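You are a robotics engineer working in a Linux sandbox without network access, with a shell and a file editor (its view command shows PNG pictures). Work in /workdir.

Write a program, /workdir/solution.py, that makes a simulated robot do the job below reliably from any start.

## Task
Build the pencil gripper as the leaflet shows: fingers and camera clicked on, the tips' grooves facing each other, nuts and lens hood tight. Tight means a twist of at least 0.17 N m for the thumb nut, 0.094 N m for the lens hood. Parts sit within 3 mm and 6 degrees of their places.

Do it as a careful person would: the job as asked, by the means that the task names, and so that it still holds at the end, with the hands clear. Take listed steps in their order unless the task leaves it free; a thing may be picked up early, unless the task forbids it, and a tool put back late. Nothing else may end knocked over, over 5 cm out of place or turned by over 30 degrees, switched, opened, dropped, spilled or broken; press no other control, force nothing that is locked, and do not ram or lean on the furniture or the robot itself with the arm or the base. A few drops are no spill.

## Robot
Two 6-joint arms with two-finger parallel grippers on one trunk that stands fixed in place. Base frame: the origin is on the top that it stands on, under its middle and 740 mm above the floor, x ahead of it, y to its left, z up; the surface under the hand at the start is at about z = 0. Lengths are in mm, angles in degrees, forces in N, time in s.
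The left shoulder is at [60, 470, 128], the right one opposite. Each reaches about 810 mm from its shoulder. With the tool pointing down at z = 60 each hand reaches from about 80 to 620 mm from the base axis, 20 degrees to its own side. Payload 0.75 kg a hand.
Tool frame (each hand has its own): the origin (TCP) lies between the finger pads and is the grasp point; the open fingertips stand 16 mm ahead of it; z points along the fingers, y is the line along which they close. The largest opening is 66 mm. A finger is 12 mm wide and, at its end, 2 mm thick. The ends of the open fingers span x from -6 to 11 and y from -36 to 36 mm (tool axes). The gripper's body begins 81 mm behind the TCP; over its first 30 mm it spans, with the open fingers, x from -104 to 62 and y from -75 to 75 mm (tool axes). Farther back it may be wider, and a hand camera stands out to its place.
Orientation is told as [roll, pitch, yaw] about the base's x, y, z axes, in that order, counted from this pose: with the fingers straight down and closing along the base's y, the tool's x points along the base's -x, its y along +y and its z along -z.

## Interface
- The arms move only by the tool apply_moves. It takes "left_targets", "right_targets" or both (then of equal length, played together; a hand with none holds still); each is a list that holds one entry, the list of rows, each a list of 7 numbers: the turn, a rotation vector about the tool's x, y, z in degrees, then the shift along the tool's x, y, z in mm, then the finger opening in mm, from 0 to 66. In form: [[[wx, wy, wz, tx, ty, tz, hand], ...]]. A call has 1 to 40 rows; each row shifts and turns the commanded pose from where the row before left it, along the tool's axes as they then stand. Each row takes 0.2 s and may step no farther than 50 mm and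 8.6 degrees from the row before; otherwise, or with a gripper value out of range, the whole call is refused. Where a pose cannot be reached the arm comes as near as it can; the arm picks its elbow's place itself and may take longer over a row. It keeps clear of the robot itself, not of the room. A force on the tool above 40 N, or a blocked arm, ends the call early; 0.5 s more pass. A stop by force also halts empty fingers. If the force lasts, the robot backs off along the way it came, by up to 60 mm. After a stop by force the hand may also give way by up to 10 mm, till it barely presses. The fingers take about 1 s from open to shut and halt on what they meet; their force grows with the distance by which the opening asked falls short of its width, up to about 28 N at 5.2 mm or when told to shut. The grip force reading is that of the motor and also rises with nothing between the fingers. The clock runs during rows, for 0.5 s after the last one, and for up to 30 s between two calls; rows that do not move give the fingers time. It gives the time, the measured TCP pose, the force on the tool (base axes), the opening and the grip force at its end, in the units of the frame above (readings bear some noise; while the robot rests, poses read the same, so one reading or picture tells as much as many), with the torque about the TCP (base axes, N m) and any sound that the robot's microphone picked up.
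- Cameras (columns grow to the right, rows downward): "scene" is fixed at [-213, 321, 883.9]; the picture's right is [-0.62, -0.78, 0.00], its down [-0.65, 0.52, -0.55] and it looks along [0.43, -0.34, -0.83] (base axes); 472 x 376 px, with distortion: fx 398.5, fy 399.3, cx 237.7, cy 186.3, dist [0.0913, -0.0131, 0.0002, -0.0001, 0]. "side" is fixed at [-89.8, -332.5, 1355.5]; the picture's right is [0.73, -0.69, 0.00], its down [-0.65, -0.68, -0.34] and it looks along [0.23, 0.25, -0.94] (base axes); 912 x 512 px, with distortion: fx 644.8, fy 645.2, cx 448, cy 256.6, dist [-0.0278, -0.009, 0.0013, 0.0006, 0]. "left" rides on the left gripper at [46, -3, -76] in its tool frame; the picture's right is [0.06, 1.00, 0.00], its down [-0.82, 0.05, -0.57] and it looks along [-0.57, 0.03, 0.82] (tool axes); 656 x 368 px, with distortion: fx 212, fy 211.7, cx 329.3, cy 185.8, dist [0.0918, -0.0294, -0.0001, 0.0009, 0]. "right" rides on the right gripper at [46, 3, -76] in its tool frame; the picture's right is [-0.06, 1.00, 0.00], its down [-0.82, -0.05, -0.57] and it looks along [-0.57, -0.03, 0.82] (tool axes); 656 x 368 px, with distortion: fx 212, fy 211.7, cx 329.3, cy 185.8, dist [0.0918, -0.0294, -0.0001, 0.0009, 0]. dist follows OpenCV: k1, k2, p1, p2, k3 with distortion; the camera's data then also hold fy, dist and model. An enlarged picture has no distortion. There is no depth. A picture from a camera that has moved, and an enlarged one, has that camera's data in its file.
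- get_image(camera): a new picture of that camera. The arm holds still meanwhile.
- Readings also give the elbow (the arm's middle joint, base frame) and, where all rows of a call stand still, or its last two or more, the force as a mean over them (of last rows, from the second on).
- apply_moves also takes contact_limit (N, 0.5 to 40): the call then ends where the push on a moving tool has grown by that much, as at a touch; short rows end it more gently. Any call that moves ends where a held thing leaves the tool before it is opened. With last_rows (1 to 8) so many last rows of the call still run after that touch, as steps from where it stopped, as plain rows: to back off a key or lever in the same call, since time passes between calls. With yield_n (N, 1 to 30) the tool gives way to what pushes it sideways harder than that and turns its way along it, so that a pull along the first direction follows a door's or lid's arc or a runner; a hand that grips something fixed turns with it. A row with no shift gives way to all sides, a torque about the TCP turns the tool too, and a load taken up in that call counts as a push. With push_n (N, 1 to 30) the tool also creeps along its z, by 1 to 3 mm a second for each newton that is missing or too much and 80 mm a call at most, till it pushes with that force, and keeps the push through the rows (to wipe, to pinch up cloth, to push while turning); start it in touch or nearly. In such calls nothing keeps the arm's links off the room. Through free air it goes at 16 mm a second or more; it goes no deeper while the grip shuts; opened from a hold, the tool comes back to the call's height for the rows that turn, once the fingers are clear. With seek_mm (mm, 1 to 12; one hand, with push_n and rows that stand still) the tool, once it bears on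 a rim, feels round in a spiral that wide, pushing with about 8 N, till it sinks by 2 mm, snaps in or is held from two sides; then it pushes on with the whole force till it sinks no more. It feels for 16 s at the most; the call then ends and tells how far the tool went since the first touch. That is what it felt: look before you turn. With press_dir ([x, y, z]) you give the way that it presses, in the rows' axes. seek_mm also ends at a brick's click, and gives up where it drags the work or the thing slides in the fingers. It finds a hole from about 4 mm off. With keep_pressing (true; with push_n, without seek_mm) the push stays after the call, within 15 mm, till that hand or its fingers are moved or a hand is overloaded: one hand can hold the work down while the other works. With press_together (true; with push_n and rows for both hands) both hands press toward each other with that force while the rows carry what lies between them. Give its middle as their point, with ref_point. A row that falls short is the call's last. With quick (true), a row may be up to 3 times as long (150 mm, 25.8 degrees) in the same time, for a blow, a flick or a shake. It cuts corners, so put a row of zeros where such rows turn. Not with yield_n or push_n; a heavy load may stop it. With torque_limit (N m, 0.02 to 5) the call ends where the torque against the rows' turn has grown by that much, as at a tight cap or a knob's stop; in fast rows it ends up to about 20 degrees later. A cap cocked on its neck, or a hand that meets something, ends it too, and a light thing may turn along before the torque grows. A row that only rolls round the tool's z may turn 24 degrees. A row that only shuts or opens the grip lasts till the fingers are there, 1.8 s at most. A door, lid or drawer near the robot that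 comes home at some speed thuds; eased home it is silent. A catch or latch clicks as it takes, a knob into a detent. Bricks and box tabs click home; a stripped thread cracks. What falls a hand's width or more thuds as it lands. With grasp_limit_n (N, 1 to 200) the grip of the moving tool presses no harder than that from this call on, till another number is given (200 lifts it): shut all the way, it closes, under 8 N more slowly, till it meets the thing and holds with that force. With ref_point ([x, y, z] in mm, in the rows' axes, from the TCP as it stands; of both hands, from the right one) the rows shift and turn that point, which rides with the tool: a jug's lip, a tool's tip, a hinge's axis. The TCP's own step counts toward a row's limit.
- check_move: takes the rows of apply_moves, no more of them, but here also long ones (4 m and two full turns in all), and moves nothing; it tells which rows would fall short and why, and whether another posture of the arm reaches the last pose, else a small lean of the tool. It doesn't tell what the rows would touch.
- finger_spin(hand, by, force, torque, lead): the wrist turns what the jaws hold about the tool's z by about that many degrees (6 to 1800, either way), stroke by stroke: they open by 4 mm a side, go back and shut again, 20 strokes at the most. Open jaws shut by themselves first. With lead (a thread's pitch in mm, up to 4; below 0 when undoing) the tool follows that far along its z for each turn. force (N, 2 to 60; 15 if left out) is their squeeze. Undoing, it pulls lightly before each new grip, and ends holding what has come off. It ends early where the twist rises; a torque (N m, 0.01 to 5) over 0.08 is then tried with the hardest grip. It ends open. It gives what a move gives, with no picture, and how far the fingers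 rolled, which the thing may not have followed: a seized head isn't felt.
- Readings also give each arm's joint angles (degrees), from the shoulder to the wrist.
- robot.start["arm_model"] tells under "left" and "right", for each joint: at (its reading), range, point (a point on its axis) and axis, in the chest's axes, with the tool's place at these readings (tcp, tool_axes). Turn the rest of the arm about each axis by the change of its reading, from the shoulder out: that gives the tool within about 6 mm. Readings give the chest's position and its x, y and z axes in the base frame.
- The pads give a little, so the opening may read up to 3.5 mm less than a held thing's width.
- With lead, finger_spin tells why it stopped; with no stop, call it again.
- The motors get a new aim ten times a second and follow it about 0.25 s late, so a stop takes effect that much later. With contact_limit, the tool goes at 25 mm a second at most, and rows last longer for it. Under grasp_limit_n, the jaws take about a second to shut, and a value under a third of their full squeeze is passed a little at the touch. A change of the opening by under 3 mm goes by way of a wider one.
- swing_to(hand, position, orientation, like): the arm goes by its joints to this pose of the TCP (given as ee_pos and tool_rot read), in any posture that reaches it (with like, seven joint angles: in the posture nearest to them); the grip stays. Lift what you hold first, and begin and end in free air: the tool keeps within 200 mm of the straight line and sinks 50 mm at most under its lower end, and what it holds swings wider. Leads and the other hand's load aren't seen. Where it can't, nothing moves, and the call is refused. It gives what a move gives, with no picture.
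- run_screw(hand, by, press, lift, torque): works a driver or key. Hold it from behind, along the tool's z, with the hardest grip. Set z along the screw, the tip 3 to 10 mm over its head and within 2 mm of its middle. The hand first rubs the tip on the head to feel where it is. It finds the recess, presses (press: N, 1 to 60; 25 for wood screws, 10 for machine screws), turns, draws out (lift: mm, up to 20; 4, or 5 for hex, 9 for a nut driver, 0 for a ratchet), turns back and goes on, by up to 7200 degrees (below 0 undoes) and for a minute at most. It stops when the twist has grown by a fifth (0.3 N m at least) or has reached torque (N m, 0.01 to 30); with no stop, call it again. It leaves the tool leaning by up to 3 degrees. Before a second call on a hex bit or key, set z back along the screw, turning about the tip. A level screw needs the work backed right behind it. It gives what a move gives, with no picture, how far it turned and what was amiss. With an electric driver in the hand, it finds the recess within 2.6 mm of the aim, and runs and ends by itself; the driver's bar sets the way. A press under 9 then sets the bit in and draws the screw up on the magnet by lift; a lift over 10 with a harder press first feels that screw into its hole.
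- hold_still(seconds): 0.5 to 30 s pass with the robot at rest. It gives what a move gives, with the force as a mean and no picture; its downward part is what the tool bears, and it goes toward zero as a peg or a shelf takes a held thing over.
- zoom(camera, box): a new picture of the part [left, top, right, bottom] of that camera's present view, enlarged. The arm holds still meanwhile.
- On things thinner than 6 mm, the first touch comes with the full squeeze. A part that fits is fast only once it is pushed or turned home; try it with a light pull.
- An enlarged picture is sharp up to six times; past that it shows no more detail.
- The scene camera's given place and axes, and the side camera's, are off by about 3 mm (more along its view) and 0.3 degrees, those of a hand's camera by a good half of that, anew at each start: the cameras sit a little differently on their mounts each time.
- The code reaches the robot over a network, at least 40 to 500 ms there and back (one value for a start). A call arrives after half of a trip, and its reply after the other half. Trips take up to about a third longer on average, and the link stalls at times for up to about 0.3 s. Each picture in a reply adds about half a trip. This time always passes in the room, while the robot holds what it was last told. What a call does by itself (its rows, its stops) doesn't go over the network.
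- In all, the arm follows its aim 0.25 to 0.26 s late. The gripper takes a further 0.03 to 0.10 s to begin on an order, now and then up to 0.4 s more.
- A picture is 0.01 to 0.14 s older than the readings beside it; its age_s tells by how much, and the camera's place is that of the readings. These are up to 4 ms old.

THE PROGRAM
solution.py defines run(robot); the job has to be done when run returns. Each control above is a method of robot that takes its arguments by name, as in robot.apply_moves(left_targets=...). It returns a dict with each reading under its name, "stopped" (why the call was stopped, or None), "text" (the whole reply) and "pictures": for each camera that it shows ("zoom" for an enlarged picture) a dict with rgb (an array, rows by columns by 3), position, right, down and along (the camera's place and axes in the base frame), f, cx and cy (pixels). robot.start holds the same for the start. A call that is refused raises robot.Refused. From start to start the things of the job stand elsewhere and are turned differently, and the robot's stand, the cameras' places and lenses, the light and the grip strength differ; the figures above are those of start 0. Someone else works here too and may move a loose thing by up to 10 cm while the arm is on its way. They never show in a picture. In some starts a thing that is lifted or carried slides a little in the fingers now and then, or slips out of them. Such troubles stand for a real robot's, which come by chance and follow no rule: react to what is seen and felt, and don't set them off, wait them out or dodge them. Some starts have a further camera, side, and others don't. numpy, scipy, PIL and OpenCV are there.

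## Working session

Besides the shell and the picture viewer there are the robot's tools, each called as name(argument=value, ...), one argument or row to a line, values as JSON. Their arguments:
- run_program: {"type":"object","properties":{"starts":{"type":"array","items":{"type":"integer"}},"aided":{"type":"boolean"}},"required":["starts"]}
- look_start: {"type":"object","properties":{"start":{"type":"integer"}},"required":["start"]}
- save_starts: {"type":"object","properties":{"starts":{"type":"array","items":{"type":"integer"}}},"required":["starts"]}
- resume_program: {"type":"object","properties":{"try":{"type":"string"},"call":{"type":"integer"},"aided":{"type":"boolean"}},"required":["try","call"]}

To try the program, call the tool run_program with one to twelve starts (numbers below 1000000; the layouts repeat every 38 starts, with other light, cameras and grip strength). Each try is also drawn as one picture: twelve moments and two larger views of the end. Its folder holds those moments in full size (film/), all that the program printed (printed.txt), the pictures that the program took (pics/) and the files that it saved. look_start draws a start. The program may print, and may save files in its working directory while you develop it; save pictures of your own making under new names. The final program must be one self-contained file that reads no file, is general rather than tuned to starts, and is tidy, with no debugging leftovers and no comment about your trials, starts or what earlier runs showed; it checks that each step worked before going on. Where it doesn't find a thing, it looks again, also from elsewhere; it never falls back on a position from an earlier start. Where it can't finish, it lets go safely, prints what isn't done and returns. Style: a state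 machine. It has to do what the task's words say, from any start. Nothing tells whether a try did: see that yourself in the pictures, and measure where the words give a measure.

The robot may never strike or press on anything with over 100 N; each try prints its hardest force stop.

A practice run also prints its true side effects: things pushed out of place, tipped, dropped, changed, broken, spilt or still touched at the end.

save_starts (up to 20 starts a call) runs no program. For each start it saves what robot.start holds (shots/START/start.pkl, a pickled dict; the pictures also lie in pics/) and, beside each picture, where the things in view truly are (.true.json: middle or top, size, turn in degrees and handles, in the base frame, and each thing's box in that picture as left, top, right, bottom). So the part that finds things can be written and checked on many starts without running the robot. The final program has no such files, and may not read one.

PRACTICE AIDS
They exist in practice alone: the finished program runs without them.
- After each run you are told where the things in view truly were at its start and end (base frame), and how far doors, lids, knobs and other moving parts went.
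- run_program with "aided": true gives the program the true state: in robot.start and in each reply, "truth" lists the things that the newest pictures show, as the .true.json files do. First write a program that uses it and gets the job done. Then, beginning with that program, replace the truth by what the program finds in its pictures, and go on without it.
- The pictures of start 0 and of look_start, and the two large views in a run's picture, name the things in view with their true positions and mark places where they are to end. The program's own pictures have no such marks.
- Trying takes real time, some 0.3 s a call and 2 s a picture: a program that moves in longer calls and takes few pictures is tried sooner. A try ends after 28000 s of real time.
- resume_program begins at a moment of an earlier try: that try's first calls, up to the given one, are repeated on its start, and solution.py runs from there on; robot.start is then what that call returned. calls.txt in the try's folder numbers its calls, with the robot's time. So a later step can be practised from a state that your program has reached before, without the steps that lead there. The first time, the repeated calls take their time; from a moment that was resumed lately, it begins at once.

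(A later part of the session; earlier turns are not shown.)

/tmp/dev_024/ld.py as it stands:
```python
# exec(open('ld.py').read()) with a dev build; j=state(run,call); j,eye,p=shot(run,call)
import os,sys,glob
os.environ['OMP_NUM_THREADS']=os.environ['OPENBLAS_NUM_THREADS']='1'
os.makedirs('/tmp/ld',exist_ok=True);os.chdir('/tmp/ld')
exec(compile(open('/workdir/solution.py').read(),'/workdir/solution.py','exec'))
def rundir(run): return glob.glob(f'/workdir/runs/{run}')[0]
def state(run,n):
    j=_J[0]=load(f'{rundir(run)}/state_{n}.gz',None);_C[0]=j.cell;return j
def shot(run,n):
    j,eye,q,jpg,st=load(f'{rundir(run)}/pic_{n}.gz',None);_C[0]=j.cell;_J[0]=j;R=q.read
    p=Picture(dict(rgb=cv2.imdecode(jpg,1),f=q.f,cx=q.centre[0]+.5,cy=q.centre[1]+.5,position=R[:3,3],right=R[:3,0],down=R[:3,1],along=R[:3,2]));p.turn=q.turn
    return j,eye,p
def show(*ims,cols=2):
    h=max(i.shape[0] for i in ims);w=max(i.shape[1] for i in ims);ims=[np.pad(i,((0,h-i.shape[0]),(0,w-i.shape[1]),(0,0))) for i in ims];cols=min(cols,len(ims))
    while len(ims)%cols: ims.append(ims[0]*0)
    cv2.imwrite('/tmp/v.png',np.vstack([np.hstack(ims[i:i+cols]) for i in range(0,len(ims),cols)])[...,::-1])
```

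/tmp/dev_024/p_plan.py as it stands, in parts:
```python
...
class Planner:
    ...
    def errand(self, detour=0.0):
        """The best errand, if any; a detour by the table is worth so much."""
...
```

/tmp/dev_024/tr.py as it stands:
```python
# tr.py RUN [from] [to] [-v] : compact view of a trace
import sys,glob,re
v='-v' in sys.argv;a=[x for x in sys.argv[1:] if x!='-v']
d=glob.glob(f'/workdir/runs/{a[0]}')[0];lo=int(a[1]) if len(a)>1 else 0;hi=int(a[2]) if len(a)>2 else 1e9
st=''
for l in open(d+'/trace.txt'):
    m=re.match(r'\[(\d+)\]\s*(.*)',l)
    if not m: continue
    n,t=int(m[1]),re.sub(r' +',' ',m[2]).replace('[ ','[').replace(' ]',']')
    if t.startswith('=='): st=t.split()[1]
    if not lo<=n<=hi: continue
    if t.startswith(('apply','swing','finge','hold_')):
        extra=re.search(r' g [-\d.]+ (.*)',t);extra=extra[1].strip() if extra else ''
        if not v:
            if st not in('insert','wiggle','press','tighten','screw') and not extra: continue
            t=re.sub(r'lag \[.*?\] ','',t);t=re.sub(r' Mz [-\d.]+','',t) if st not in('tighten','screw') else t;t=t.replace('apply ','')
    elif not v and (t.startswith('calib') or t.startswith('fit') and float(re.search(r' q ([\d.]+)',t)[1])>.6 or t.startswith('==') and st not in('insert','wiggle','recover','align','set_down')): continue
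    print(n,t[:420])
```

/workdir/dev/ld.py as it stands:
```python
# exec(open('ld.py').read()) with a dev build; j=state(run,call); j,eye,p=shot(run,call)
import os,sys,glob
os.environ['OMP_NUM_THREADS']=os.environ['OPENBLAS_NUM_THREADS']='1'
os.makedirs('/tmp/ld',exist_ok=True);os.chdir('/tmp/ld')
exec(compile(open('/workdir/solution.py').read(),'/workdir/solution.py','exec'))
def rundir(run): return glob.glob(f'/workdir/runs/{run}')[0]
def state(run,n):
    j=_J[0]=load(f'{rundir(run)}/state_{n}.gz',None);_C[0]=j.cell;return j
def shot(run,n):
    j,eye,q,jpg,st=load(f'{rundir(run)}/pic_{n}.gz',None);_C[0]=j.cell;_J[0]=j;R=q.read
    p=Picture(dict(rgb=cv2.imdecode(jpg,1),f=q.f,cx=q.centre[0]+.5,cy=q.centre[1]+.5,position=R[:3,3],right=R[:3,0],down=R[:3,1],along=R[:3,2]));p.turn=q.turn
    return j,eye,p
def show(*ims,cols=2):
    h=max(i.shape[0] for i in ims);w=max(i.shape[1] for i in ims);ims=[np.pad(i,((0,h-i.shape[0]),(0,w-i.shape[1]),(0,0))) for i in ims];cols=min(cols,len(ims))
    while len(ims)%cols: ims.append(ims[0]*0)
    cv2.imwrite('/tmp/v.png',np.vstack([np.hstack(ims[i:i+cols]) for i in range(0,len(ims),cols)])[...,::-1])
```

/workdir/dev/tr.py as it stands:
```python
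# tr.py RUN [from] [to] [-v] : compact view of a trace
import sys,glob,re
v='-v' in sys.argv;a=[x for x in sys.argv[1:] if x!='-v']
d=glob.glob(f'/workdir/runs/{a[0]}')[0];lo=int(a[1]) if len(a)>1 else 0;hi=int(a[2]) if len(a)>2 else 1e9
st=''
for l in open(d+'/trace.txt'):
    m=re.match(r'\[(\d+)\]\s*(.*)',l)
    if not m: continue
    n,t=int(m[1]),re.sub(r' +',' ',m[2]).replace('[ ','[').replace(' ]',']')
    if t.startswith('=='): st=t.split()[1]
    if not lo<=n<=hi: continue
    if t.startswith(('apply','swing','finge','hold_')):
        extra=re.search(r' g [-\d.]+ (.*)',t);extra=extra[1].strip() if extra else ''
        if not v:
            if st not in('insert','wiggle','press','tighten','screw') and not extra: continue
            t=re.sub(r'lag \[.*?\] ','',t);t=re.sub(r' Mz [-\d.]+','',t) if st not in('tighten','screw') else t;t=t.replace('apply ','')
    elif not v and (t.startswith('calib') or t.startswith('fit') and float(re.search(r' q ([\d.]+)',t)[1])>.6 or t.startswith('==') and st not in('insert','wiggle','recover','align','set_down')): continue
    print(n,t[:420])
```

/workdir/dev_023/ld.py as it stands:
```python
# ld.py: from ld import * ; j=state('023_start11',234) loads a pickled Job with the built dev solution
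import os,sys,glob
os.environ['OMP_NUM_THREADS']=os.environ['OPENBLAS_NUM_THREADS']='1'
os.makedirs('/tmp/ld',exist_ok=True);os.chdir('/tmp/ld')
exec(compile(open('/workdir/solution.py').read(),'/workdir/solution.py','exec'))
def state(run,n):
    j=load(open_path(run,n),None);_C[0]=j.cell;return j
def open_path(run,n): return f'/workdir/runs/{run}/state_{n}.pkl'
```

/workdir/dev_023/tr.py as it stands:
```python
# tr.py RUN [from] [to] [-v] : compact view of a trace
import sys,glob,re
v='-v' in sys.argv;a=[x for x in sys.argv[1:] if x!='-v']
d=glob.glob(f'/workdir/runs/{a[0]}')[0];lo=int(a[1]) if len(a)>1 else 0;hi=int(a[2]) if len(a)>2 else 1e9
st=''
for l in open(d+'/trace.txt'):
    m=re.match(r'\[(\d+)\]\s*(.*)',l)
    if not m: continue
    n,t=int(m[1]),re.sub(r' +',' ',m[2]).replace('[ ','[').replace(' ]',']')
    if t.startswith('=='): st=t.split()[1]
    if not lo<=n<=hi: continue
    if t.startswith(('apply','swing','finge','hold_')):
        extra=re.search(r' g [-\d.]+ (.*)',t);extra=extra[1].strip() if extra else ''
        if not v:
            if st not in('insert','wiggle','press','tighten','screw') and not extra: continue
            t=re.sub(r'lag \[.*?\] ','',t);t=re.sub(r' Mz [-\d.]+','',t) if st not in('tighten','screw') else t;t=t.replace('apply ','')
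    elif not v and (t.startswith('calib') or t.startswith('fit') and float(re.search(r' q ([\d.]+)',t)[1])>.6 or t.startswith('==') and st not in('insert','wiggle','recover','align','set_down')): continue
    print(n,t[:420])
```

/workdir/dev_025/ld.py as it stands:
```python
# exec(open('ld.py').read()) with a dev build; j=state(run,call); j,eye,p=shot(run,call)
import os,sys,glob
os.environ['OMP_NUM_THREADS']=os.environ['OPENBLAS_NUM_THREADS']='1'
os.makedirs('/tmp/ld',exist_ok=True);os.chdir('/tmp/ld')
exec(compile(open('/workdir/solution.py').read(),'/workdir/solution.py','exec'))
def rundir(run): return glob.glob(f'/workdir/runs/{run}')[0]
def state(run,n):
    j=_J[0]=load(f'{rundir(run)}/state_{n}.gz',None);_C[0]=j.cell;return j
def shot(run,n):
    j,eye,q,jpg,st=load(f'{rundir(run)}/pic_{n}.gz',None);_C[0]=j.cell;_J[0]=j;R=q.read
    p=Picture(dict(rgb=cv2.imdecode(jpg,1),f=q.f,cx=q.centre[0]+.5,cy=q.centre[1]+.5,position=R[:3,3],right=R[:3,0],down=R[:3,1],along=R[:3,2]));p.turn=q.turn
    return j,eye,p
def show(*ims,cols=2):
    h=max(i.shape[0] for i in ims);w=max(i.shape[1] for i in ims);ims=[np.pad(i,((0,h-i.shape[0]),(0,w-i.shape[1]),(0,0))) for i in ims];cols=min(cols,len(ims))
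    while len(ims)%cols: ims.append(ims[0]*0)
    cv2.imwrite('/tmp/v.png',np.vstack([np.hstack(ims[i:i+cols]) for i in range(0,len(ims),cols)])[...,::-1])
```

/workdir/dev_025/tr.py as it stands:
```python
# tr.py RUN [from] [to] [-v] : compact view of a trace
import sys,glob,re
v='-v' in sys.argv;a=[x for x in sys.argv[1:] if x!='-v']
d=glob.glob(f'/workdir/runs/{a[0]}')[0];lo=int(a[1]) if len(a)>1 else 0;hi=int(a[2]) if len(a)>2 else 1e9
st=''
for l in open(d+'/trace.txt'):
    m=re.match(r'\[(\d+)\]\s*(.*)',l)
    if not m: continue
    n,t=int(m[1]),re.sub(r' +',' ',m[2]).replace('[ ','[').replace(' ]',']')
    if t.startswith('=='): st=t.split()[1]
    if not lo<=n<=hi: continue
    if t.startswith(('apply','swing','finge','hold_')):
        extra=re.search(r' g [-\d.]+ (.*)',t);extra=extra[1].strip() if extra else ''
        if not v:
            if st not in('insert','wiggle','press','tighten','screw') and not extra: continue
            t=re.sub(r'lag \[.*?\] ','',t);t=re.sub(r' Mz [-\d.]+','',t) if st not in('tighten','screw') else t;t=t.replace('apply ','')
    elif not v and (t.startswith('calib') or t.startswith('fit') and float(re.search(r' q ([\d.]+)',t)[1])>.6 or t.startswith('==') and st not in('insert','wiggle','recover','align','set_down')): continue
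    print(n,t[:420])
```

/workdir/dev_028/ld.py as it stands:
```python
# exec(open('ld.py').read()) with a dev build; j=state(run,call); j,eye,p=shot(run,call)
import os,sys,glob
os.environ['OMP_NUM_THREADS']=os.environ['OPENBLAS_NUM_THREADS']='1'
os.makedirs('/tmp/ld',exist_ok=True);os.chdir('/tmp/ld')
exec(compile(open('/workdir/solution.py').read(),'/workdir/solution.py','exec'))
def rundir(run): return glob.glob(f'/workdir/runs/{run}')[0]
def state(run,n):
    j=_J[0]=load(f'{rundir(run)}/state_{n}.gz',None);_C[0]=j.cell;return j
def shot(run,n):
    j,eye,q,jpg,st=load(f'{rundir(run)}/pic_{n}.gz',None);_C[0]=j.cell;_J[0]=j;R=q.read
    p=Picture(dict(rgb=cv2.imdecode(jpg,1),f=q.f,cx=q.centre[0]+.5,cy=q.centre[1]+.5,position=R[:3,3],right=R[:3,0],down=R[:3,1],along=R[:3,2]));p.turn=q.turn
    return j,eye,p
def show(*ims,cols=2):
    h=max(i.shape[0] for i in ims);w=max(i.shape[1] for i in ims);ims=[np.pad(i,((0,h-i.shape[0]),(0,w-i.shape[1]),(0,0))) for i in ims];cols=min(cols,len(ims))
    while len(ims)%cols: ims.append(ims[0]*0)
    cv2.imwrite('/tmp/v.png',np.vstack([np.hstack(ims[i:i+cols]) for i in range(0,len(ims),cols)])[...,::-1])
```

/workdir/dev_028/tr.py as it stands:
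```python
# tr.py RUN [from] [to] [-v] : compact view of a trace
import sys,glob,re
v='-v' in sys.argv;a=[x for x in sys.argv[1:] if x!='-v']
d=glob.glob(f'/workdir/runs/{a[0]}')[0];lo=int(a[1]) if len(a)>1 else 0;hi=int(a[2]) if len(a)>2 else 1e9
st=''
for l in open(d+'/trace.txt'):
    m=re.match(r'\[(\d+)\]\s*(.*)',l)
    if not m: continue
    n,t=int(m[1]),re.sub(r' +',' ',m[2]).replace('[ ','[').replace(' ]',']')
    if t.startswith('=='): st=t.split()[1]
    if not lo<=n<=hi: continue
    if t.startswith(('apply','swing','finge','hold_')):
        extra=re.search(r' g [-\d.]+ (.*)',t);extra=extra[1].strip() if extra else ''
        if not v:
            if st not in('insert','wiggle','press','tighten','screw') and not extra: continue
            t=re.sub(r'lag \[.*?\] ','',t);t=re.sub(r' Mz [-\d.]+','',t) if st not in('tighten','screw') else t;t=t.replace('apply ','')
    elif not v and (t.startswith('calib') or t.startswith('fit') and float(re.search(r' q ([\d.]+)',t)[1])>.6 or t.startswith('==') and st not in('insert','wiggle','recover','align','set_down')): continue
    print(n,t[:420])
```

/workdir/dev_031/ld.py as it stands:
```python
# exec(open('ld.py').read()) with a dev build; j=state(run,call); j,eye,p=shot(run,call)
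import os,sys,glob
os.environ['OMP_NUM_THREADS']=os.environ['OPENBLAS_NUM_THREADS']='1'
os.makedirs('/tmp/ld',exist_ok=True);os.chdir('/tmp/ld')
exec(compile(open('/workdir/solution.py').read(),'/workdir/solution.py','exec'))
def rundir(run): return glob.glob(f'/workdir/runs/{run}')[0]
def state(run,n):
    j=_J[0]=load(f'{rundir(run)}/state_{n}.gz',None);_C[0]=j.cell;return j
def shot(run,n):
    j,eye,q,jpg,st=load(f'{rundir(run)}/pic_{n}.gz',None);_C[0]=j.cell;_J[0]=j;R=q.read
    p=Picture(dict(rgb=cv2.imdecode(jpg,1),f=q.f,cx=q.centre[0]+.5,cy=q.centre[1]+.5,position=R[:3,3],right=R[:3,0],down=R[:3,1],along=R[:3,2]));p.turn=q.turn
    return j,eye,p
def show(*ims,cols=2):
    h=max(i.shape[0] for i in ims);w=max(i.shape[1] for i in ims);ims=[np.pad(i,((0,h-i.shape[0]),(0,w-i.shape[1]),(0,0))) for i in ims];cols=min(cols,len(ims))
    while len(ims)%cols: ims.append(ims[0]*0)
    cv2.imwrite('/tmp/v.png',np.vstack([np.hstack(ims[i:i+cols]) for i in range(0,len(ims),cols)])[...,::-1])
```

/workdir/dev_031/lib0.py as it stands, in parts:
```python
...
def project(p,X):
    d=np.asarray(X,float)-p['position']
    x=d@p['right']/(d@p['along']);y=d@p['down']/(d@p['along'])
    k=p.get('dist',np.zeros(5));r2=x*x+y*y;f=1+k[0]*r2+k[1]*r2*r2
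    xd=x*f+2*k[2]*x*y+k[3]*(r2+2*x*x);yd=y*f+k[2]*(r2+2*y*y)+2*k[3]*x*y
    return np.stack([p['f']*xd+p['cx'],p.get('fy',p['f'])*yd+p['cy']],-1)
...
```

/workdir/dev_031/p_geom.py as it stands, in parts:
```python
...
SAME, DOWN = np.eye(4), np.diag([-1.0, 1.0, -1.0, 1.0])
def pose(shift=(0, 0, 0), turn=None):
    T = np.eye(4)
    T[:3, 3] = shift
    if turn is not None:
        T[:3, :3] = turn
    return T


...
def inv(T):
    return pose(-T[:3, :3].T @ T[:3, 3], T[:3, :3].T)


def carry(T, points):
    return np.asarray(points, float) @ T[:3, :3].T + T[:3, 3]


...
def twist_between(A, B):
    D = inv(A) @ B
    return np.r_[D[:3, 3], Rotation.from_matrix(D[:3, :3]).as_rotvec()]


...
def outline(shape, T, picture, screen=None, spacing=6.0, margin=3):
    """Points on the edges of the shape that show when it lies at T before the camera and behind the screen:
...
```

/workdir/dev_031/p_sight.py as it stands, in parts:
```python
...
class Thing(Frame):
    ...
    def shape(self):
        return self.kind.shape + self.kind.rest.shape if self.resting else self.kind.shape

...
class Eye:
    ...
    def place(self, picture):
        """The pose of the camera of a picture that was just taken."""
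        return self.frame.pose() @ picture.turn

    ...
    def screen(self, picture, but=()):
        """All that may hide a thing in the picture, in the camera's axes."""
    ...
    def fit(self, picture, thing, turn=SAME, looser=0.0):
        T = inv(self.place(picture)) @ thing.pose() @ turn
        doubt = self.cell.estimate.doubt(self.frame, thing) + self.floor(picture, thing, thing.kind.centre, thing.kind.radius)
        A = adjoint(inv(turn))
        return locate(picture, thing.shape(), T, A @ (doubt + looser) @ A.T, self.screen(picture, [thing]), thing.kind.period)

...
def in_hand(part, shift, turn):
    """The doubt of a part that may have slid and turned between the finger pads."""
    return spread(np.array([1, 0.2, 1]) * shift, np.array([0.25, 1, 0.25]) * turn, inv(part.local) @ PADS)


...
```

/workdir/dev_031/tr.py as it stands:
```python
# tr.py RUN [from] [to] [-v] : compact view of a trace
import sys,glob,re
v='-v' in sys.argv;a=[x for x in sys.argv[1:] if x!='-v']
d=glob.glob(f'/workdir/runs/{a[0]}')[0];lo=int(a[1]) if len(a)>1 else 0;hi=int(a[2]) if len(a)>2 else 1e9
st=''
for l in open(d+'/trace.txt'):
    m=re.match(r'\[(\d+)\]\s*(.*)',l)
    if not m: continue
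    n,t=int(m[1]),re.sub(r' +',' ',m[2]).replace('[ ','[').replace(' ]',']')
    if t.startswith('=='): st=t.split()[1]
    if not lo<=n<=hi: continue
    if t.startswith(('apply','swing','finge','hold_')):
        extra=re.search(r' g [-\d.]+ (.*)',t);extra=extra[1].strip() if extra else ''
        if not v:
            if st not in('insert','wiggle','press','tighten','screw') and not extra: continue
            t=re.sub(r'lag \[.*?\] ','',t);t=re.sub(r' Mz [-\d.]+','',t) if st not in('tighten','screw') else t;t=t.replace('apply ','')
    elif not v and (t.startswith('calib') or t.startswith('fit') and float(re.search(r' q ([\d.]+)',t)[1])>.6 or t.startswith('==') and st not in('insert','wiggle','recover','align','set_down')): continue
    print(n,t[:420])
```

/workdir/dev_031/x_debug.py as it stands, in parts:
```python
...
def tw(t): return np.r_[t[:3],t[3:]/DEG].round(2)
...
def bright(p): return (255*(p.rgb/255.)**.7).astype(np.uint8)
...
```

```bash
cd /workdir/dev; python tr.py 031_start34 717 845 -v | grep -v 'fit .*\(base\|cover\)\|calib\|swing' | sed 's/lag \[[^]]*\] //; s/ Mz.* w / w /; s/apply //' | cut -c1-170
```

```text
717 proof 0.73
717 fit right gripper finger q 0.76 n 1068 f 572 moved [0.46 -0.25 1.14 -0.11 0.09 -0.1] 
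717 MOUNTED gripper finger [-0.2 -0.42 0.05 -0.12 0.09 -0.58] base [328.15 -2.48 -0.01] -90.24
717 == choose 14 cpu 103
717 == approach 14 cpu 103
717 plan right grooved tip [246. -378. -0.] tilt 0 cost 2.2 lean 16 w 18.3 open 32.3 26.3 yaw 100 
718 r 27 [245.7 -370.3 71.7] F [1.2 -0. 4.] w 65.7 g 0.0 
720 fit right grooved tip q 0.78 n 697 f 733 moved [0.06 -0.29 0.9 0.05 0.26 -0.03] 
721 == grasp 14 cpu 105
721 plan right grooved tip [246. -378. 0.] tilt 0 cost 1.7 lean 16 w 18.3 open 32.3 26.3 yaw 100 
722 r 4 [246.6 -370.4 69.6] F [6.3 4.3 -0.7] w 32.7 g 0.0 
723 r 8 [245.6 -370.5 29.9] F [0.6 1.7 4.4] w 32.7 g 0.0 
724 r 3 [246. -371.3 25.9] F [-2.4 -0.9 2.8] w 32.7 g 0.0 
725 r 1 [246. -371.4 25.9] F [-2.2 -0.6 -3.1] w 32.7 g 0.1 
726 r 3 [246.8 -371. 26.3] F [0.6 0.4 -0.9] w 18.2 g 22.5 
727 r 5 [248.1 -370.3 51.8] F [-0.1 0.1 -6.5] h 25.4 w 18.2 g 22.4 
727 == review 14 cpu 105
728 fit right grooved tip q 0.75 n 883 f 623 moved [3.05 -0.08 2.72 -0.01 -6.76 -0.07] 
728 == rethink 14 cpu 106
728 == carry 14 cpu 106
728 plan right grooved tip [249. -373. 28.] tilt 7 cost 1.2 lean 23 w 18.3 open None 26.3 yaw 100 
729 r 40 [329.6 -27.3 190.6] F [-5.4 -9.6 -2.9] h 167.1 w 18.2 g 22.7 
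730 r 4 [328.8 -20. 191.] F [-5.6 -8.4 -2.6] h 167.6 w 18.2 g 23.0 
732 fit right grooved tip q 0.75 n 590 f 419 moved [-0.07 0.12 -0.23 -0.18 0.24 -0.13] 
732 fit right gripper finger q 0.85 n 679 f 419 moved [-0.02 -0.1 0.44 0.28 0.15 0.05] 
733 r 5 [326.9 8. 173.9] F [-1.1 -1.5 1.3] h 150.4 w 18.2 g 22.9 
735 fit right grooved tip q 0.80 n 297 f 212 moved [-0.19 -0. -0.19 -0.1 0.59 0.05] 
735 fit right gripper finger q 0.69 n 52 f 212 moved [0.13 -0.07 -0.18 -0.03 -0.06 0.03] 
735 == align 14 cpu 108
736 r 3 [329. 6.5 167.9] F [6.3 9.4 2.8] h 144.3 w 18.2 g 23.1 
737 r 3 [328.6 7. 168.1] F [1.1 1.5 0.8] h 144.6 w 18.2 g 23.3 
738 fit right grooved tip q 0.74 n 1043 f 725 moved [0.06 0.05 0.47 -0.14 -0.31 0.] 
738 fit right gripper finger q 0.59 n 312 f 725 moved [-0.09 -0.17 0.03 -0.17 -0.08 -0.63] 
739 r 3 [328.3 7.8 168.4] F [-0.9 -1.2 -0.4] h 144.9 w 18.2 g 23.1 
740 fit right grooved tip q 0.74 n 1027 f 725 moved [0.07 0.01 0.44 -0.1 -0.26 0.06] 
740 fit right gripper finger q 0.74 n 126 f 725 moved [0.06 -0.19 0.01 -0.28 -0.05 -0.27] 
741 r 3 [328.5 8.4 164.8] F [-2. -2.4 5.6] h 141.5 w 18.2 g 23.5 
742 r 3 [328.2 8.3 164.7] F [-6.4 -9.3 1.6] h 141.4 w 18.2 g 23.1 
742 == insert 14 cpu 110
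742 part vs seat [-0.65 -0.44 18.38 -0.34 -0.45 0.41] in hand [-0.01 0.18 0.1 0.05 0.18 0.]
743 r 6 [328.2 8.1 164.7] F [5.8 8.2 9.2] h 141.4 w 18.2 g 23.4 
743 == wiggle 14 cpu 110 2.0
744 r 20 [328.7 8.3 164.6] F [-6.5 -9. -0.8] h 141.4 w 18.2 g 22.7 
745 r 6 [328.7 9.5 164.3] F [3.6 5.2 17.2] h 141.1 w 18.2 g 23.0 
745 == wiggle 14 cpu 110 3.0
746 r 20 [328.9 8.4 164.8] F [-6.4 -9.5 -1.2] h 141.5 w 18.2 g 23.2 
747 r 6 [329.2 9.5 164.5] F [3.6 3.6 15.9] h 141.3 w 18.2 g 22.9 
747 == wiggle 14 cpu 110 4.0
748 r 20 [327.9 8.6 164.5] F [-5.2 -8.3 0.1] h 141.2 w 18.2 g 23.3 
749 r 6 [328.7 9.6 164.1] F [3.6 4.3 14.8] h 140.9 w 18.2 g 22.8 
749 == recover 14 cpu 110 the grooved tip does not go in
749 == back_off 14 cpu 110
750 r 1 [328.7 9.9 164.4] F [1.1 1.1 3.7] h 141.2 w 18.2 g 22.9 
751 r 3 [328.5 9.9 164.6] F [1.4 1.2 1.6] h 141.4 w 18.2 g 23.1 
752 r 4 [328.8 9.9 176.9] F [-1.7 -2.4 -4.4] h 153.7 w 18.2 g 23.3 
752 == review 14 cpu 110
753 fit right grooved tip q 0.75 n 899 f 638 moved [-0.14 0. 0.25 -0.17 0.02 0.03] 
753 == carry 14 cpu 111
753 plan right grooved tip [329. 16. 154.] tilt 1 cost 1.2 lean 23 w 18.3 open None 26.3 yaw -91 
754 r 5 [327.1 -21.4 185.5] F [7.8 10.8 2.6] h 162.1 w 18.2 g 23.2 
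756 fit right grooved tip q 0.77 n 594 f 419 moved [0.15 -0.01 -0.23 -0.12 0.04 -0.2] 
756 fit right gripper finger q 0.86 n 727 f 419 moved [-0.5 0.58 0.36 0.34 0.04 -0.43] 
757 r 5 [328.2 6.7 173.5] F [-4.9 -7.7 -1.7] h 150.1 w 18.2 g 23.3 
759 fit right grooved tip q 0.72 n 300 f 212 moved [-0.25 -0.01 -0.47 0.2 0.61 -0.17] 
759 fit right gripper finger q 0.68 n 95 f 212 moved [-1. 0.2 0.02 0.14 0.64 -0.81] 
759 == align 14 cpu 113
760 r 3 [328.3 8. 169.5] F [0.9 1.6 5.4] h 146.1 w 18.2 g 23.2 
761 fit right grooved tip q 0.75 n 1026 f 724 moved [0.18 -0.05 0.42 -0.24 -0.46 0.09] 
761 fit right gripper finger q 0.76 n 126 f 724 moved [0.29 0.51 -0.58 0.52 -0.14 -0.79] 
762 r 3 [328.5 8.2 165.1] F [-6.4 -9.5 1.9] h 141.7 w 18.2 g 22.6 
763 r 3 [328.6 8.3 165.1] F [-7. -9.9 0.] h 141.7 w 18.2 g 22.8 
763 == insert 14 cpu 114
763 part vs seat [0.03 -0.12 18.68 -0.23 -0.54 0.42] in hand [0. 0.18 0.09 0.01 0.27 -0.04]
764 r 6 [328.6 9.2 164.9] F [5.7 8.2 8.1] h 141.7 w 18.2 g 22.8 
764 == wiggle 14 cpu 114 2.0
765 r 20 [328.9 8.8 164.9] F [-7.3 -10.1 -1.9] h 141.7 w 18.2 g 22.8 
766 r 6 [329.2 10.7 164.8] F [3.1 3.6 16.2] h 141.5 w 18.2 g 23.0 
766 == wiggle 14 cpu 115 3.0
767 r 20 [327.8 8.9 164.6] F [-6.8 -9.4 -2.4] h 141.3 w 18.2 g 22.9 
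768 r 6 [328.6 10.1 164.4] F [3.9 5.4 15.6] h 141.2 w 18.2 g 23.1 
768 == wiggle 14 cpu 115 4.0
769 r 20 [327.4 8.8 164.6] F [-6.6 -8.8 -1.3] h 141.3 w 18.2 g 22.9 
770 r 6 [328.4 10.4 164.6] F [2.7 4.5 15.6] h 141.4 w 18.2 g 23.0 
770 == recover 14 cpu 115 the grooved tip does not go in
770 == back_off 14 cpu 115
771 r 1 [328.4 10.4 164.8] F [-4.1 -5.1 -0.1] h 141.6 w 18.2 g 22.9 
772 r 3 [328.3 10.5 165.] F [-3.2 -4.4 -2.4] h 141.8 w 18.2 g 23.3 
773 r 4 [328.7 10.8 177.1] F [-2.6 -1.8 -5.3] h 153.9 w 18.2 g 23.1 
773 == review 14 cpu 115
774 fit right grooved tip q 0.73 n 899 f 638 moved [-0.08 -0.01 0.38 -0.19 -0.11 0.12] 
774 == carry 14 cpu 116
774 plan right grooved tip [329. 17. 154.] tilt 1 cost 1.2 lean 23 w 18.3 open None 26.3 yaw -91 
775 r 5 [328.4 -18.4 189.1] F [7.3 10.3 2.5] h 165.8 w 18.2 g 23.1 
777 fit right grooved tip q 0.76 n 590 f 419 moved [0.12 0.06 -0.08 0.33 -0.11 -0.09] 
777 fit right gripper finger q 0.86 n 690 f 419 moved [-0.1 0.03 0.29 0.28 -0.16 -0.37] 
778 r 5 [328.5 8.7 177.1] F [0.2 -1. 2.6] h 153.8 w 18.2 g 22.8 
780 fit right grooved tip q 0.75 n 305 f 212 moved [-0.13 0.04 0.1 0.25 0.6 -0.] 
780 fit right gripper finger q 0.72 n 20 f 212 moved [-0.01 -0.05 -0.1 -0.02 0.06 -0.05] 
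780 == align 14 cpu 118
781 r 4 [328.6 8.4 168.3] F [1.8 2.3 4.1] h 145.0 w 18.2 g 22.9 
782 fit right grooved tip q 0.75 n 1021 f 723 moved [0.05 -0.03 0.31 -0.05 -0.43 0.17] 
782 fit right gripper finger q 0.70 n 126 f 723 moved [-0.01 -0.05 -0.14 -0.05 0.01 -0.48] 
783 r 3 [328.8 8.7 164.6] F [-4.5 -6. 2.9] h 141.4 w 18.2 g 22.8 
784 r 3 [328.6 8.6 164.6] F [-6.9 -9.3 0.5] h 141.4 w 18.2 g 22.7 
784 == insert 14 cpu 119
784 part vs seat [-0.14 0.03 18.36 -0.17 -0.35 0.02] in hand [0.01 0.19 0.16 0.07 0.25 -0.01]
785 r 6 [328.6 9.1 164.5] F [6.3 8.7 6.9] h 141.3 w 18.2 g 22.7 
785 == wiggle 14 cpu 119 2.0
786 r 20 [328.5 8.9 164.8] F [-7.3 -10.5 -2.2] h 141.6 w 18.2 g 23.0 
787 r 6 [328.4 10.6 164.9] F [3. 4. 16.4] h 141.7 w 18.2 g 22.7 
787 == wiggle 14 cpu 119 3.0
788 r 20 [328. 10. 164.7] F [-6.5 -9.7 -2.] h 141.5 w 18.2 g 23.6 
789 r 6 [328.6 10.9 164.2] F [3.4 5.6 16.2] h 141.0 w 18.2 g 23.1 
790 r 6 [327.1 10.3 163.8] F [-1.7 -0.7 9.4] h 140.7 w 18.2 g 23.3 
790 == wiggle 14 cpu 119 4.0
791 r 20 [327.2 9.9 164.7] F [-7.2 -9.9 -1.2] h 141.5 w 18.2 g 23.1 
792 r 6 [328.9 11.2 164.4] F [3.2 5.6 14.5] h 141.2 w 18.2 g 22.2 
792 == recover 14 cpu 119 the grooved tip does not go in
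792 == back_off 14 cpu 119
793 r 1 [328.3 10.3 165.2] F [-5.6 -7.6 -4.1] h 142.1 w 18.2 g 23.1 
794 r 3 [328.5 10.8 165.8] F [-4.8 -7. -4.] h 142.6 w 18.2 g 22.9 
795 r 3 [328.6 10.6 178.5] F [-1.4 -2.1 -6.2] h 155.3 w 18.2 g 23.1 
795 == rethink 14 cpu 119
795 == carry 14 cpu 120
795 plan right grooved tip [329. 17. 155.] tilt 1 cost 5.1 lean 22 w 18.3 open None 32.3 yaw -91 RELAY [165. 0. 0.]
796 r 40 [171.2 6.9 64.8] F [-0.9 -5.3 0.5] h 41.3 w 18.2 g 23.0 
797 r 8 [162.2 5.4 42.4] F [0.5 2.5 3.] h 19.2 w 18.2 g 23.0 
799 fit right grooved tip q 0.83 n 905 f 637 moved [0.03 -0.01 0.14 0.25 -0.27 0.11] 
799 == set_down 14 cpu 121
800 r 5 [162.4 5.5 26.5] F [1.2 4.3 3.6] h 3.2 w 18.2 g 22.9 
801 r 6 [162.5 5.9 26.2] F [1. 7. 15.4] h 3.0 w 18.2 g 22.9 
802 r 1 [162.5 6. 26.5] F [-1.6 -0.7 2.6] h 3.3 w 18.2 g 22.9 
803 r 3 [162.4 6.1 26.6] F [0.1 -1.3 -0.2] h 3.4 w 32.1 g 0.2 
804 r 9 [162.1 6.7 66.7] F [-0.9 -1.4 -4.6] w 32.1 g 0.2 
804 == choose 14 cpu 121
804 == inspect 14 cpu 121
805 r 34 [322.7 -14.2 190.3] F [7. 13.7 3.7] w 65.9 g 0.1 
807 proof 0.61
807 fit right ball bearing q 0.71 n 872 f 1004 moved [-0.45 -0.08 -1.77 0.17 0.43 0.46] 
807 == choose 14 cpu 122
807 == approach 14 cpu 123
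807 plan left grooved tip [165. 1. 0.] tilt 0 cost 1.5 lean 8 w 18.3 open 32.3 26.3 yaw -60 
808 r 24 [378.3 -440.4 288.9] F [8.8 1.4 4.4] w 65.9 g 0.2 
810 l 34 [168. -4.4 70.8] F [0.4 -1.7 3.6] w 65.5 g 0.1 
812 fit left grooved tip q 0.85 n 910 f 697 moved [-2.03 -0.31 1.32 0.11 -0.07 0.23] 
813 == grasp 14 cpu 125
813 plan left grooved tip [166. -0. 0.] tilt 0 cost 0.9 lean 8 w 18.3 open 32.3 26.3 yaw -60 
814 l 4 [167.9 -4.3 65.5] F [0.2 -1.3 3.4] w 32.7 g 0.1 
815 l 8 [168.1 -3.5 28.9] F [0.1 -2.1 2.9] w 32.7 g 0.0 
816 l 3 [168.4 -4.7 25.4] F [-0.3 2.1 2.7] w 32.7 g 0.1 
817 l 1 [168.4 -4.7 25.3] F [-0.4 2.4 -1.3] w 32.7 g 0.0 
818 l 3 [168.5 -4.7 25.5] F [-0.6 2.4 -0.] w 18.2 g 23.2 
819 l 5 [168.4 -3.4 45.1] F [0. -0.1 -5.3] h 19.6 w 18.2 g 22.8 
819 == review 14 cpu 125
820 fit left grooved tip q 0.76 n 1148 f 598 moved [0.09 -0.17 1.07 -0.42 -0.05 0.1] 
820 == carry 14 cpu 125
821 l 33 [327.3 48.2 194.4] F [8.1 -11.6 3.9] h 169.0 w 18.2 g 23.0 
823 fit left grooved tip q 0.88 n 766 f 399 moved [0.36 0.14 0.8 0.27 -0.21 -0.04] 
823 fit left gripper finger q 0.76 n 641 f 399 moved [1.03 0.34 0.95 0.25 -0.27 0.1] 
824 l 5 [327.5 20.8 186.9] F [3.8 -5.2 3.] h 161.6 w 18.2 g 22.9 
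826 fit left grooved tip q 0.87 n 407 f 212 moved [0.24 0.13 0.73 0.02 0.24 0.17] 
826 fit left gripper finger q 0.83 n 260 f 212 moved [-0.07 0.64 0.06 0.47 -0.22 -0.16] 
826 == align 14 cpu 126
827 l 6 [328.4 19.7 167.2] F [0.2 -2.4 3.7] h 142.0 w 18.2 g 23.3 
828 fit left grooved tip q 0.84 n 1304 f 672 moved [0.18 0.09 0.92 0.31 0.02 -0.14] 
828 fit left gripper finger q 0.84 n 726 f 672 moved [0.1 -0.13 1.28 -0.24 0.32 0.01] 
829 l 3 [328.3 19. 168.6] F [-0.7 1.3 -4.2] h 143.5 w 18.2 g 23.4 
830 fit left grooved tip q 0.83 n 1303 f 671 moved [0.54 0.13 1.22 -0.06 0.01 0.06] 
830 fit left gripper finger q 0.83 n 702 f 671 moved [0.14 -0.03 0.85 -0.25 0.18 -0.12] 
831 l 3 [327.9 19.4 172.1] F [-4.6 6.4 -4.3] h 147.0 w 18.2 g 23.0 
832 l 3 [328.7 18.4 166.7] F [-4.4 5.6 -0.6] h 141.6 w 18.2 g 22.9 
833 l 3 [328.8 18.4 168.4] F [1.1 -1.5 -2.7] h 143.3 w 18.2 g 23.1 
834 l 3 [328.1 19.5 169.3] F [7. -10.2 1.5] h 144.3 w 18.2 g 22.5 
835 fit left grooved tip q 0.84 n 1299 f 671 moved [0.42 0.04 1.17 -0.1 -0. -0.] 
835 fit left gripper finger q 0.84 n 714 f 671 moved [0.21 -0.09 0.95 -0.12 0.13 -0.01] 
836 l 3 [328.6 18.8 159.2] F [-5.3 7.8 -1.8] h 134.1 w 18.2 g 22.9 
836 == insert 14 cpu 129
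836 part vs seat [0.33 0.22 11.15 -0.48 0.57 -0.14] in hand [0.59 0.04 0.97 0.02 0.05 0.02]
837 l 6 [328.4 19.4 151.4] F [8.6 -12.4 2.5] h 126.4 w 18.2 g 22.9 
838 l 6 [328.1 19.8 148.1] F [7.4 -11.4 4.] h 123.1 w 18.2 g 23.1 
838 == press 14 cpu 129
838 part vs seat [-0.41 0.08 0.13 0.17 -0.05 0.09] in hand [0.59 0.04 0.97 0.02 0.05 0.02]
839 l 5 [327.5 19.1 147.8] F [3.9 -4.8 15.2] h 122.9 w 18.2 g 23.3 
839 == centre 14 cpu 129
839 part vs seat [0.53 -0.5 -0.12 0.27 -0.57 0.06] in hand [0.59 0.04 0.97 0.02 0.05 0.02]
839 == release 14 cpu 129
839 part vs seat [0.53 -0.5 -0.12 0.27 -0.57 0.06] in hand [0.59 0.04 0.97 0.02 0.05 0.02]
840 l 3 [327.6 19.1 147.9] F [-2.7 4.2 3.6] h 123.0 w 18.2 g 22.5 
841 l 3 [327.5 19.2 147.4] F [-4.6 6.3 -1.3] h 122.5 w 26.2 g 0.1 
842 l 9 [328.6 18.1 192.8] F [-7.2 12.3 -5.5] w 26.2 g 0.0 
842 == verify 14 cpu 129
843 l 3 [328.7 17.9 193.6] F [-7.6 10.9 -5.1] w 65.9 g 0.0 
845 proof 0.73
845 fit left grooved tip q 0.85 n 966 f 751 moved [0.56 0.71 1.3 0.47 0.04 -0.06] 
845 MOUNTED grooved tip [0.39 1.01 0.01 0.18 0.03 -1.13] base [327.48 -1.65 -0.01] -90.24
845 == choose 15 cpu 129
845 == approach 15 cpu 129
845 plan right grooved tip [492. -328. 0.] tilt 0 cost 1.4 lean 8 w 18.3 open 32.3 26.3 yaw -31 
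```

```bash
cd /workdir/dev; for s in 18 32 34 40 42 45 46 47 49 50 57 59; do grep -A1 '== review 1[45]' ../runs/031_start$s/trace.txt | grep -v '^--' | grep -v '== review' | sed "s/^/s$s /" | tr -s ' ' | cut -c1-140; done; grep -A12 'def take_up' p_find.py
```

```text
s18 [763] fit right grooved tip q 0.74 n 1127 f 582 moved [ 0.53 -0.11 1.03 0.01 -0.12 -0.11] 
s18 [803] fit right grooved tip q 0.69 n 1126 f 588 moved [ 0.25 -0.21 0.42 -0.37 -0.42 0.11] 
s32 [865] fit right grooved tip q 0.70 n 889 f 626 moved [ 1.66 -0.09 2.42 -0.03 -5.6 0.11] 
s32 [905] fit right grooved tip q 0.76 n 1157 f 602 moved [-0.08 -0.27 0.85 -0.99 0.08 0.24] 
s34 [728] fit right grooved tip q 0.75 n 883 f 623 moved [ 3.05 -0.08 2.72 -0.01 -6.76 -0.07] 
s34 [753] fit right grooved tip q 0.75 n 899 f 638 moved [-0.14 0. 0.25 -0.17 0.02 0.03] 
s34 [774] fit right grooved tip q 0.73 n 899 f 638 moved [-0.08 -0.01 0.38 -0.19 -0.11 0.12] 
s34 [820] fit left grooved tip q 0.76 n 1148 f 598 moved [ 0.09 -0.17 1.07 -0.42 -0.05 0.1 ] 
s34 [859] fit right grooved tip q 0.75 n 1155 f 605 moved [-0.31 -0.26 1.4 -0.42 -0.06 0.35] 
s40 [760] fit right grooved tip q 0.67 n 898 f 651 moved [-0.29 0.09 1.26 -0.04 0.02 -0.21] 
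s40 [792] fit right grooved tip q 0.74 n 877 f 567 moved [0.15 0.11 0.34 0.06 0.53 0.21] 
s42 [703] fit left grooved tip q 0.71 n 793 f 514 moved [ 0.06 -0.19 0.03 -0.91 -0.02 -0.03] 
s42 [739] fit right grooved tip q 0.72 n 1141 f 597 moved [-0.51 -0.06 0.1 0.09 0.02 -0.73] 
s45 [739] fit right grooved tip q 0.75 n 905 f 631 moved [-0.24 -0.07 0.54 -0.33 0.22 -0.26] 
s45 [769] fit right grooved tip q 0.62 n 1144 f 614 moved [ 1.27 -0.1 0.54 -0.75 -0.52 -0.21] 
s46 [869] fit right grooved tip q 0.70 n 903 f 640 moved [ 0.26 -0.08 0.94 -0.26 0.03 0.18] 
s46 [903] fit right grooved tip q 0.75 n 881 f 558 moved [ 0.1 -0.33 0.52 -1.21 0.62 0.18] 
s47 [859] fit right grooved tip q 0.69 n 898 f 590 moved [-0.43 -0.06 0.65 -0.3 0.49 -0.53] 
s47 [903] fit right grooved tip q 0.73 n 890 f 501 moved [-0.14 0.03 0.75 0.31 0.59 -0.33] 
s47 [927] fit right grooved tip q 0.71 n 894 f 500 moved [-0.52 -0.08 1.04 -0.23 1.49 -0.19] 
s49 [734] fit right grooved tip q 0.72 n 1109 f 566 moved [-0. 0.13 0.52 0.63 -0.24 0. ] 
s49 [774] fit right grooved tip q 0.85 n 882 f 563 moved [-0.15 -0.22 0.82 -0.69 0.53 -0.65] 
s50 [754] fit right grooved tip q 0.69 n 1118 f 530 moved [-0.04 -0.26 1.04 -0.22 -0.12 -0.38] 
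s50 [781] fit right grooved tip q 0.81 n 881 f 531 moved [ 0.07 0.2 0.63 0.1 0.5 -0.1 ] 
s57 [879] fit right grooved tip q 0.77 n 898 f 618 moved [ 0.13 -0.2 -0.14 -1.31 0.18 -0.04] 
s57 [914] fit right grooved tip q 0.79 n 722 f 601 moved [-0.38 -0.28 -0.17 -0.86 0.61 -0.14] 
s59 [807] fit right grooved tip q 0.70 n 1116 f 559 moved [-0.04 0.05 0.41 -0.14 -0.47 -0.09] 
s59 [829] fit right grooved tip q 0.66 n 1115 f 558 moved [ 0.29 0.08 0.29 0.16 -0.26 -0.2 ] 
s59 [866] fit right grooved tip q 0.73 n 892 f 554 moved [-0.22 -0.07 1.08 -0.07 0.38 -0.16] 
    def take_up(self, part, arm, turn, hold):
        """The fingers have shut on the part: they centre it and square it, and leave the rest of its pose as it was.
        From here on its axes are those of the turn of its symmetry that the hold goes by."""
        if part.resting:
            self.add(part.kind.rest, part.pose(), on_table(part.pose(), 1.5, 2))
        off = twist_between(PADS, inv(arm.pose()) @ part.pose() @ turn @ hold @ PADS) * (1, 0, 1, 0, 1, 0)
        part.resting, part.held = False, True
        part.put(arm.tool, twisted(PADS, off) @ inv(hold @ PADS), spread(0.1, 0.3))
        part.loosen(in_hand(part, 0.4, 1.0))
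```

```bash
cd /workdir/dev; cat > /tmp/a.py <<'E'
exec(open('/workdir/dev/ld.py').read())
ims=[]
for run,n in (('031_start34',728),('031_start32',865),('031_start34',820)):
    j,eye,p=shot(run,n);part=j.errand.part
    T0=inv(eye.place(p))@part.pose();sc=eye.screen(p,[part])
    f=eye.fit(p,part,SAME,in_hand(part,4,10))
    for T in (T0,f.T):
        im=bright(p);im=cv2.resize(im,None,fx=2,fy=2,interpolation=cv2.INTER_CUBIC)
        for u,v in (2*p.project(carry(T,outline(part.shape(),T,p,sc,3)[0]))+.5).round().astype(int):
            if 0<=v<im.shape[0] and 0<=u<im.shape[1]: im[v,u]=(0,255,255)
        c=(2*p.project(carry(T0,part.kind.centre))).astype(int)
        ims.append(im[max(0,c[1]-260):c[1]+260,c[0]-220:c[0]+220])
    print(run,n,f.quality,tw(twist_between(T0,f.T)),tw(twist_between(inv(j.errand.hold.tool),part.local)))
show(*ims[::2],*ims[1::2],cols=3)
E
python /tmp/a.py
```

```text
031_start34 728 0.7494443250997183 [ 3.06 -0.1   2.7  -0.07 -6.76 -0.07] [-0.2   0.   -0.65  0.    0.14  0.  ]
031_start32 865 0.6941015818488143 [-0.64  0.02  0.62  0.57  0.21  0.12] [ 0.38  0.   -1.11  0.    0.47  0.  ]
031_start34 820 0.7334915082439508 [-7.53 -0.5   1.84 -0.84 19.65  0.16] [ 0.61 -0.    0.44  0.    0.06 -0.  ]
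```

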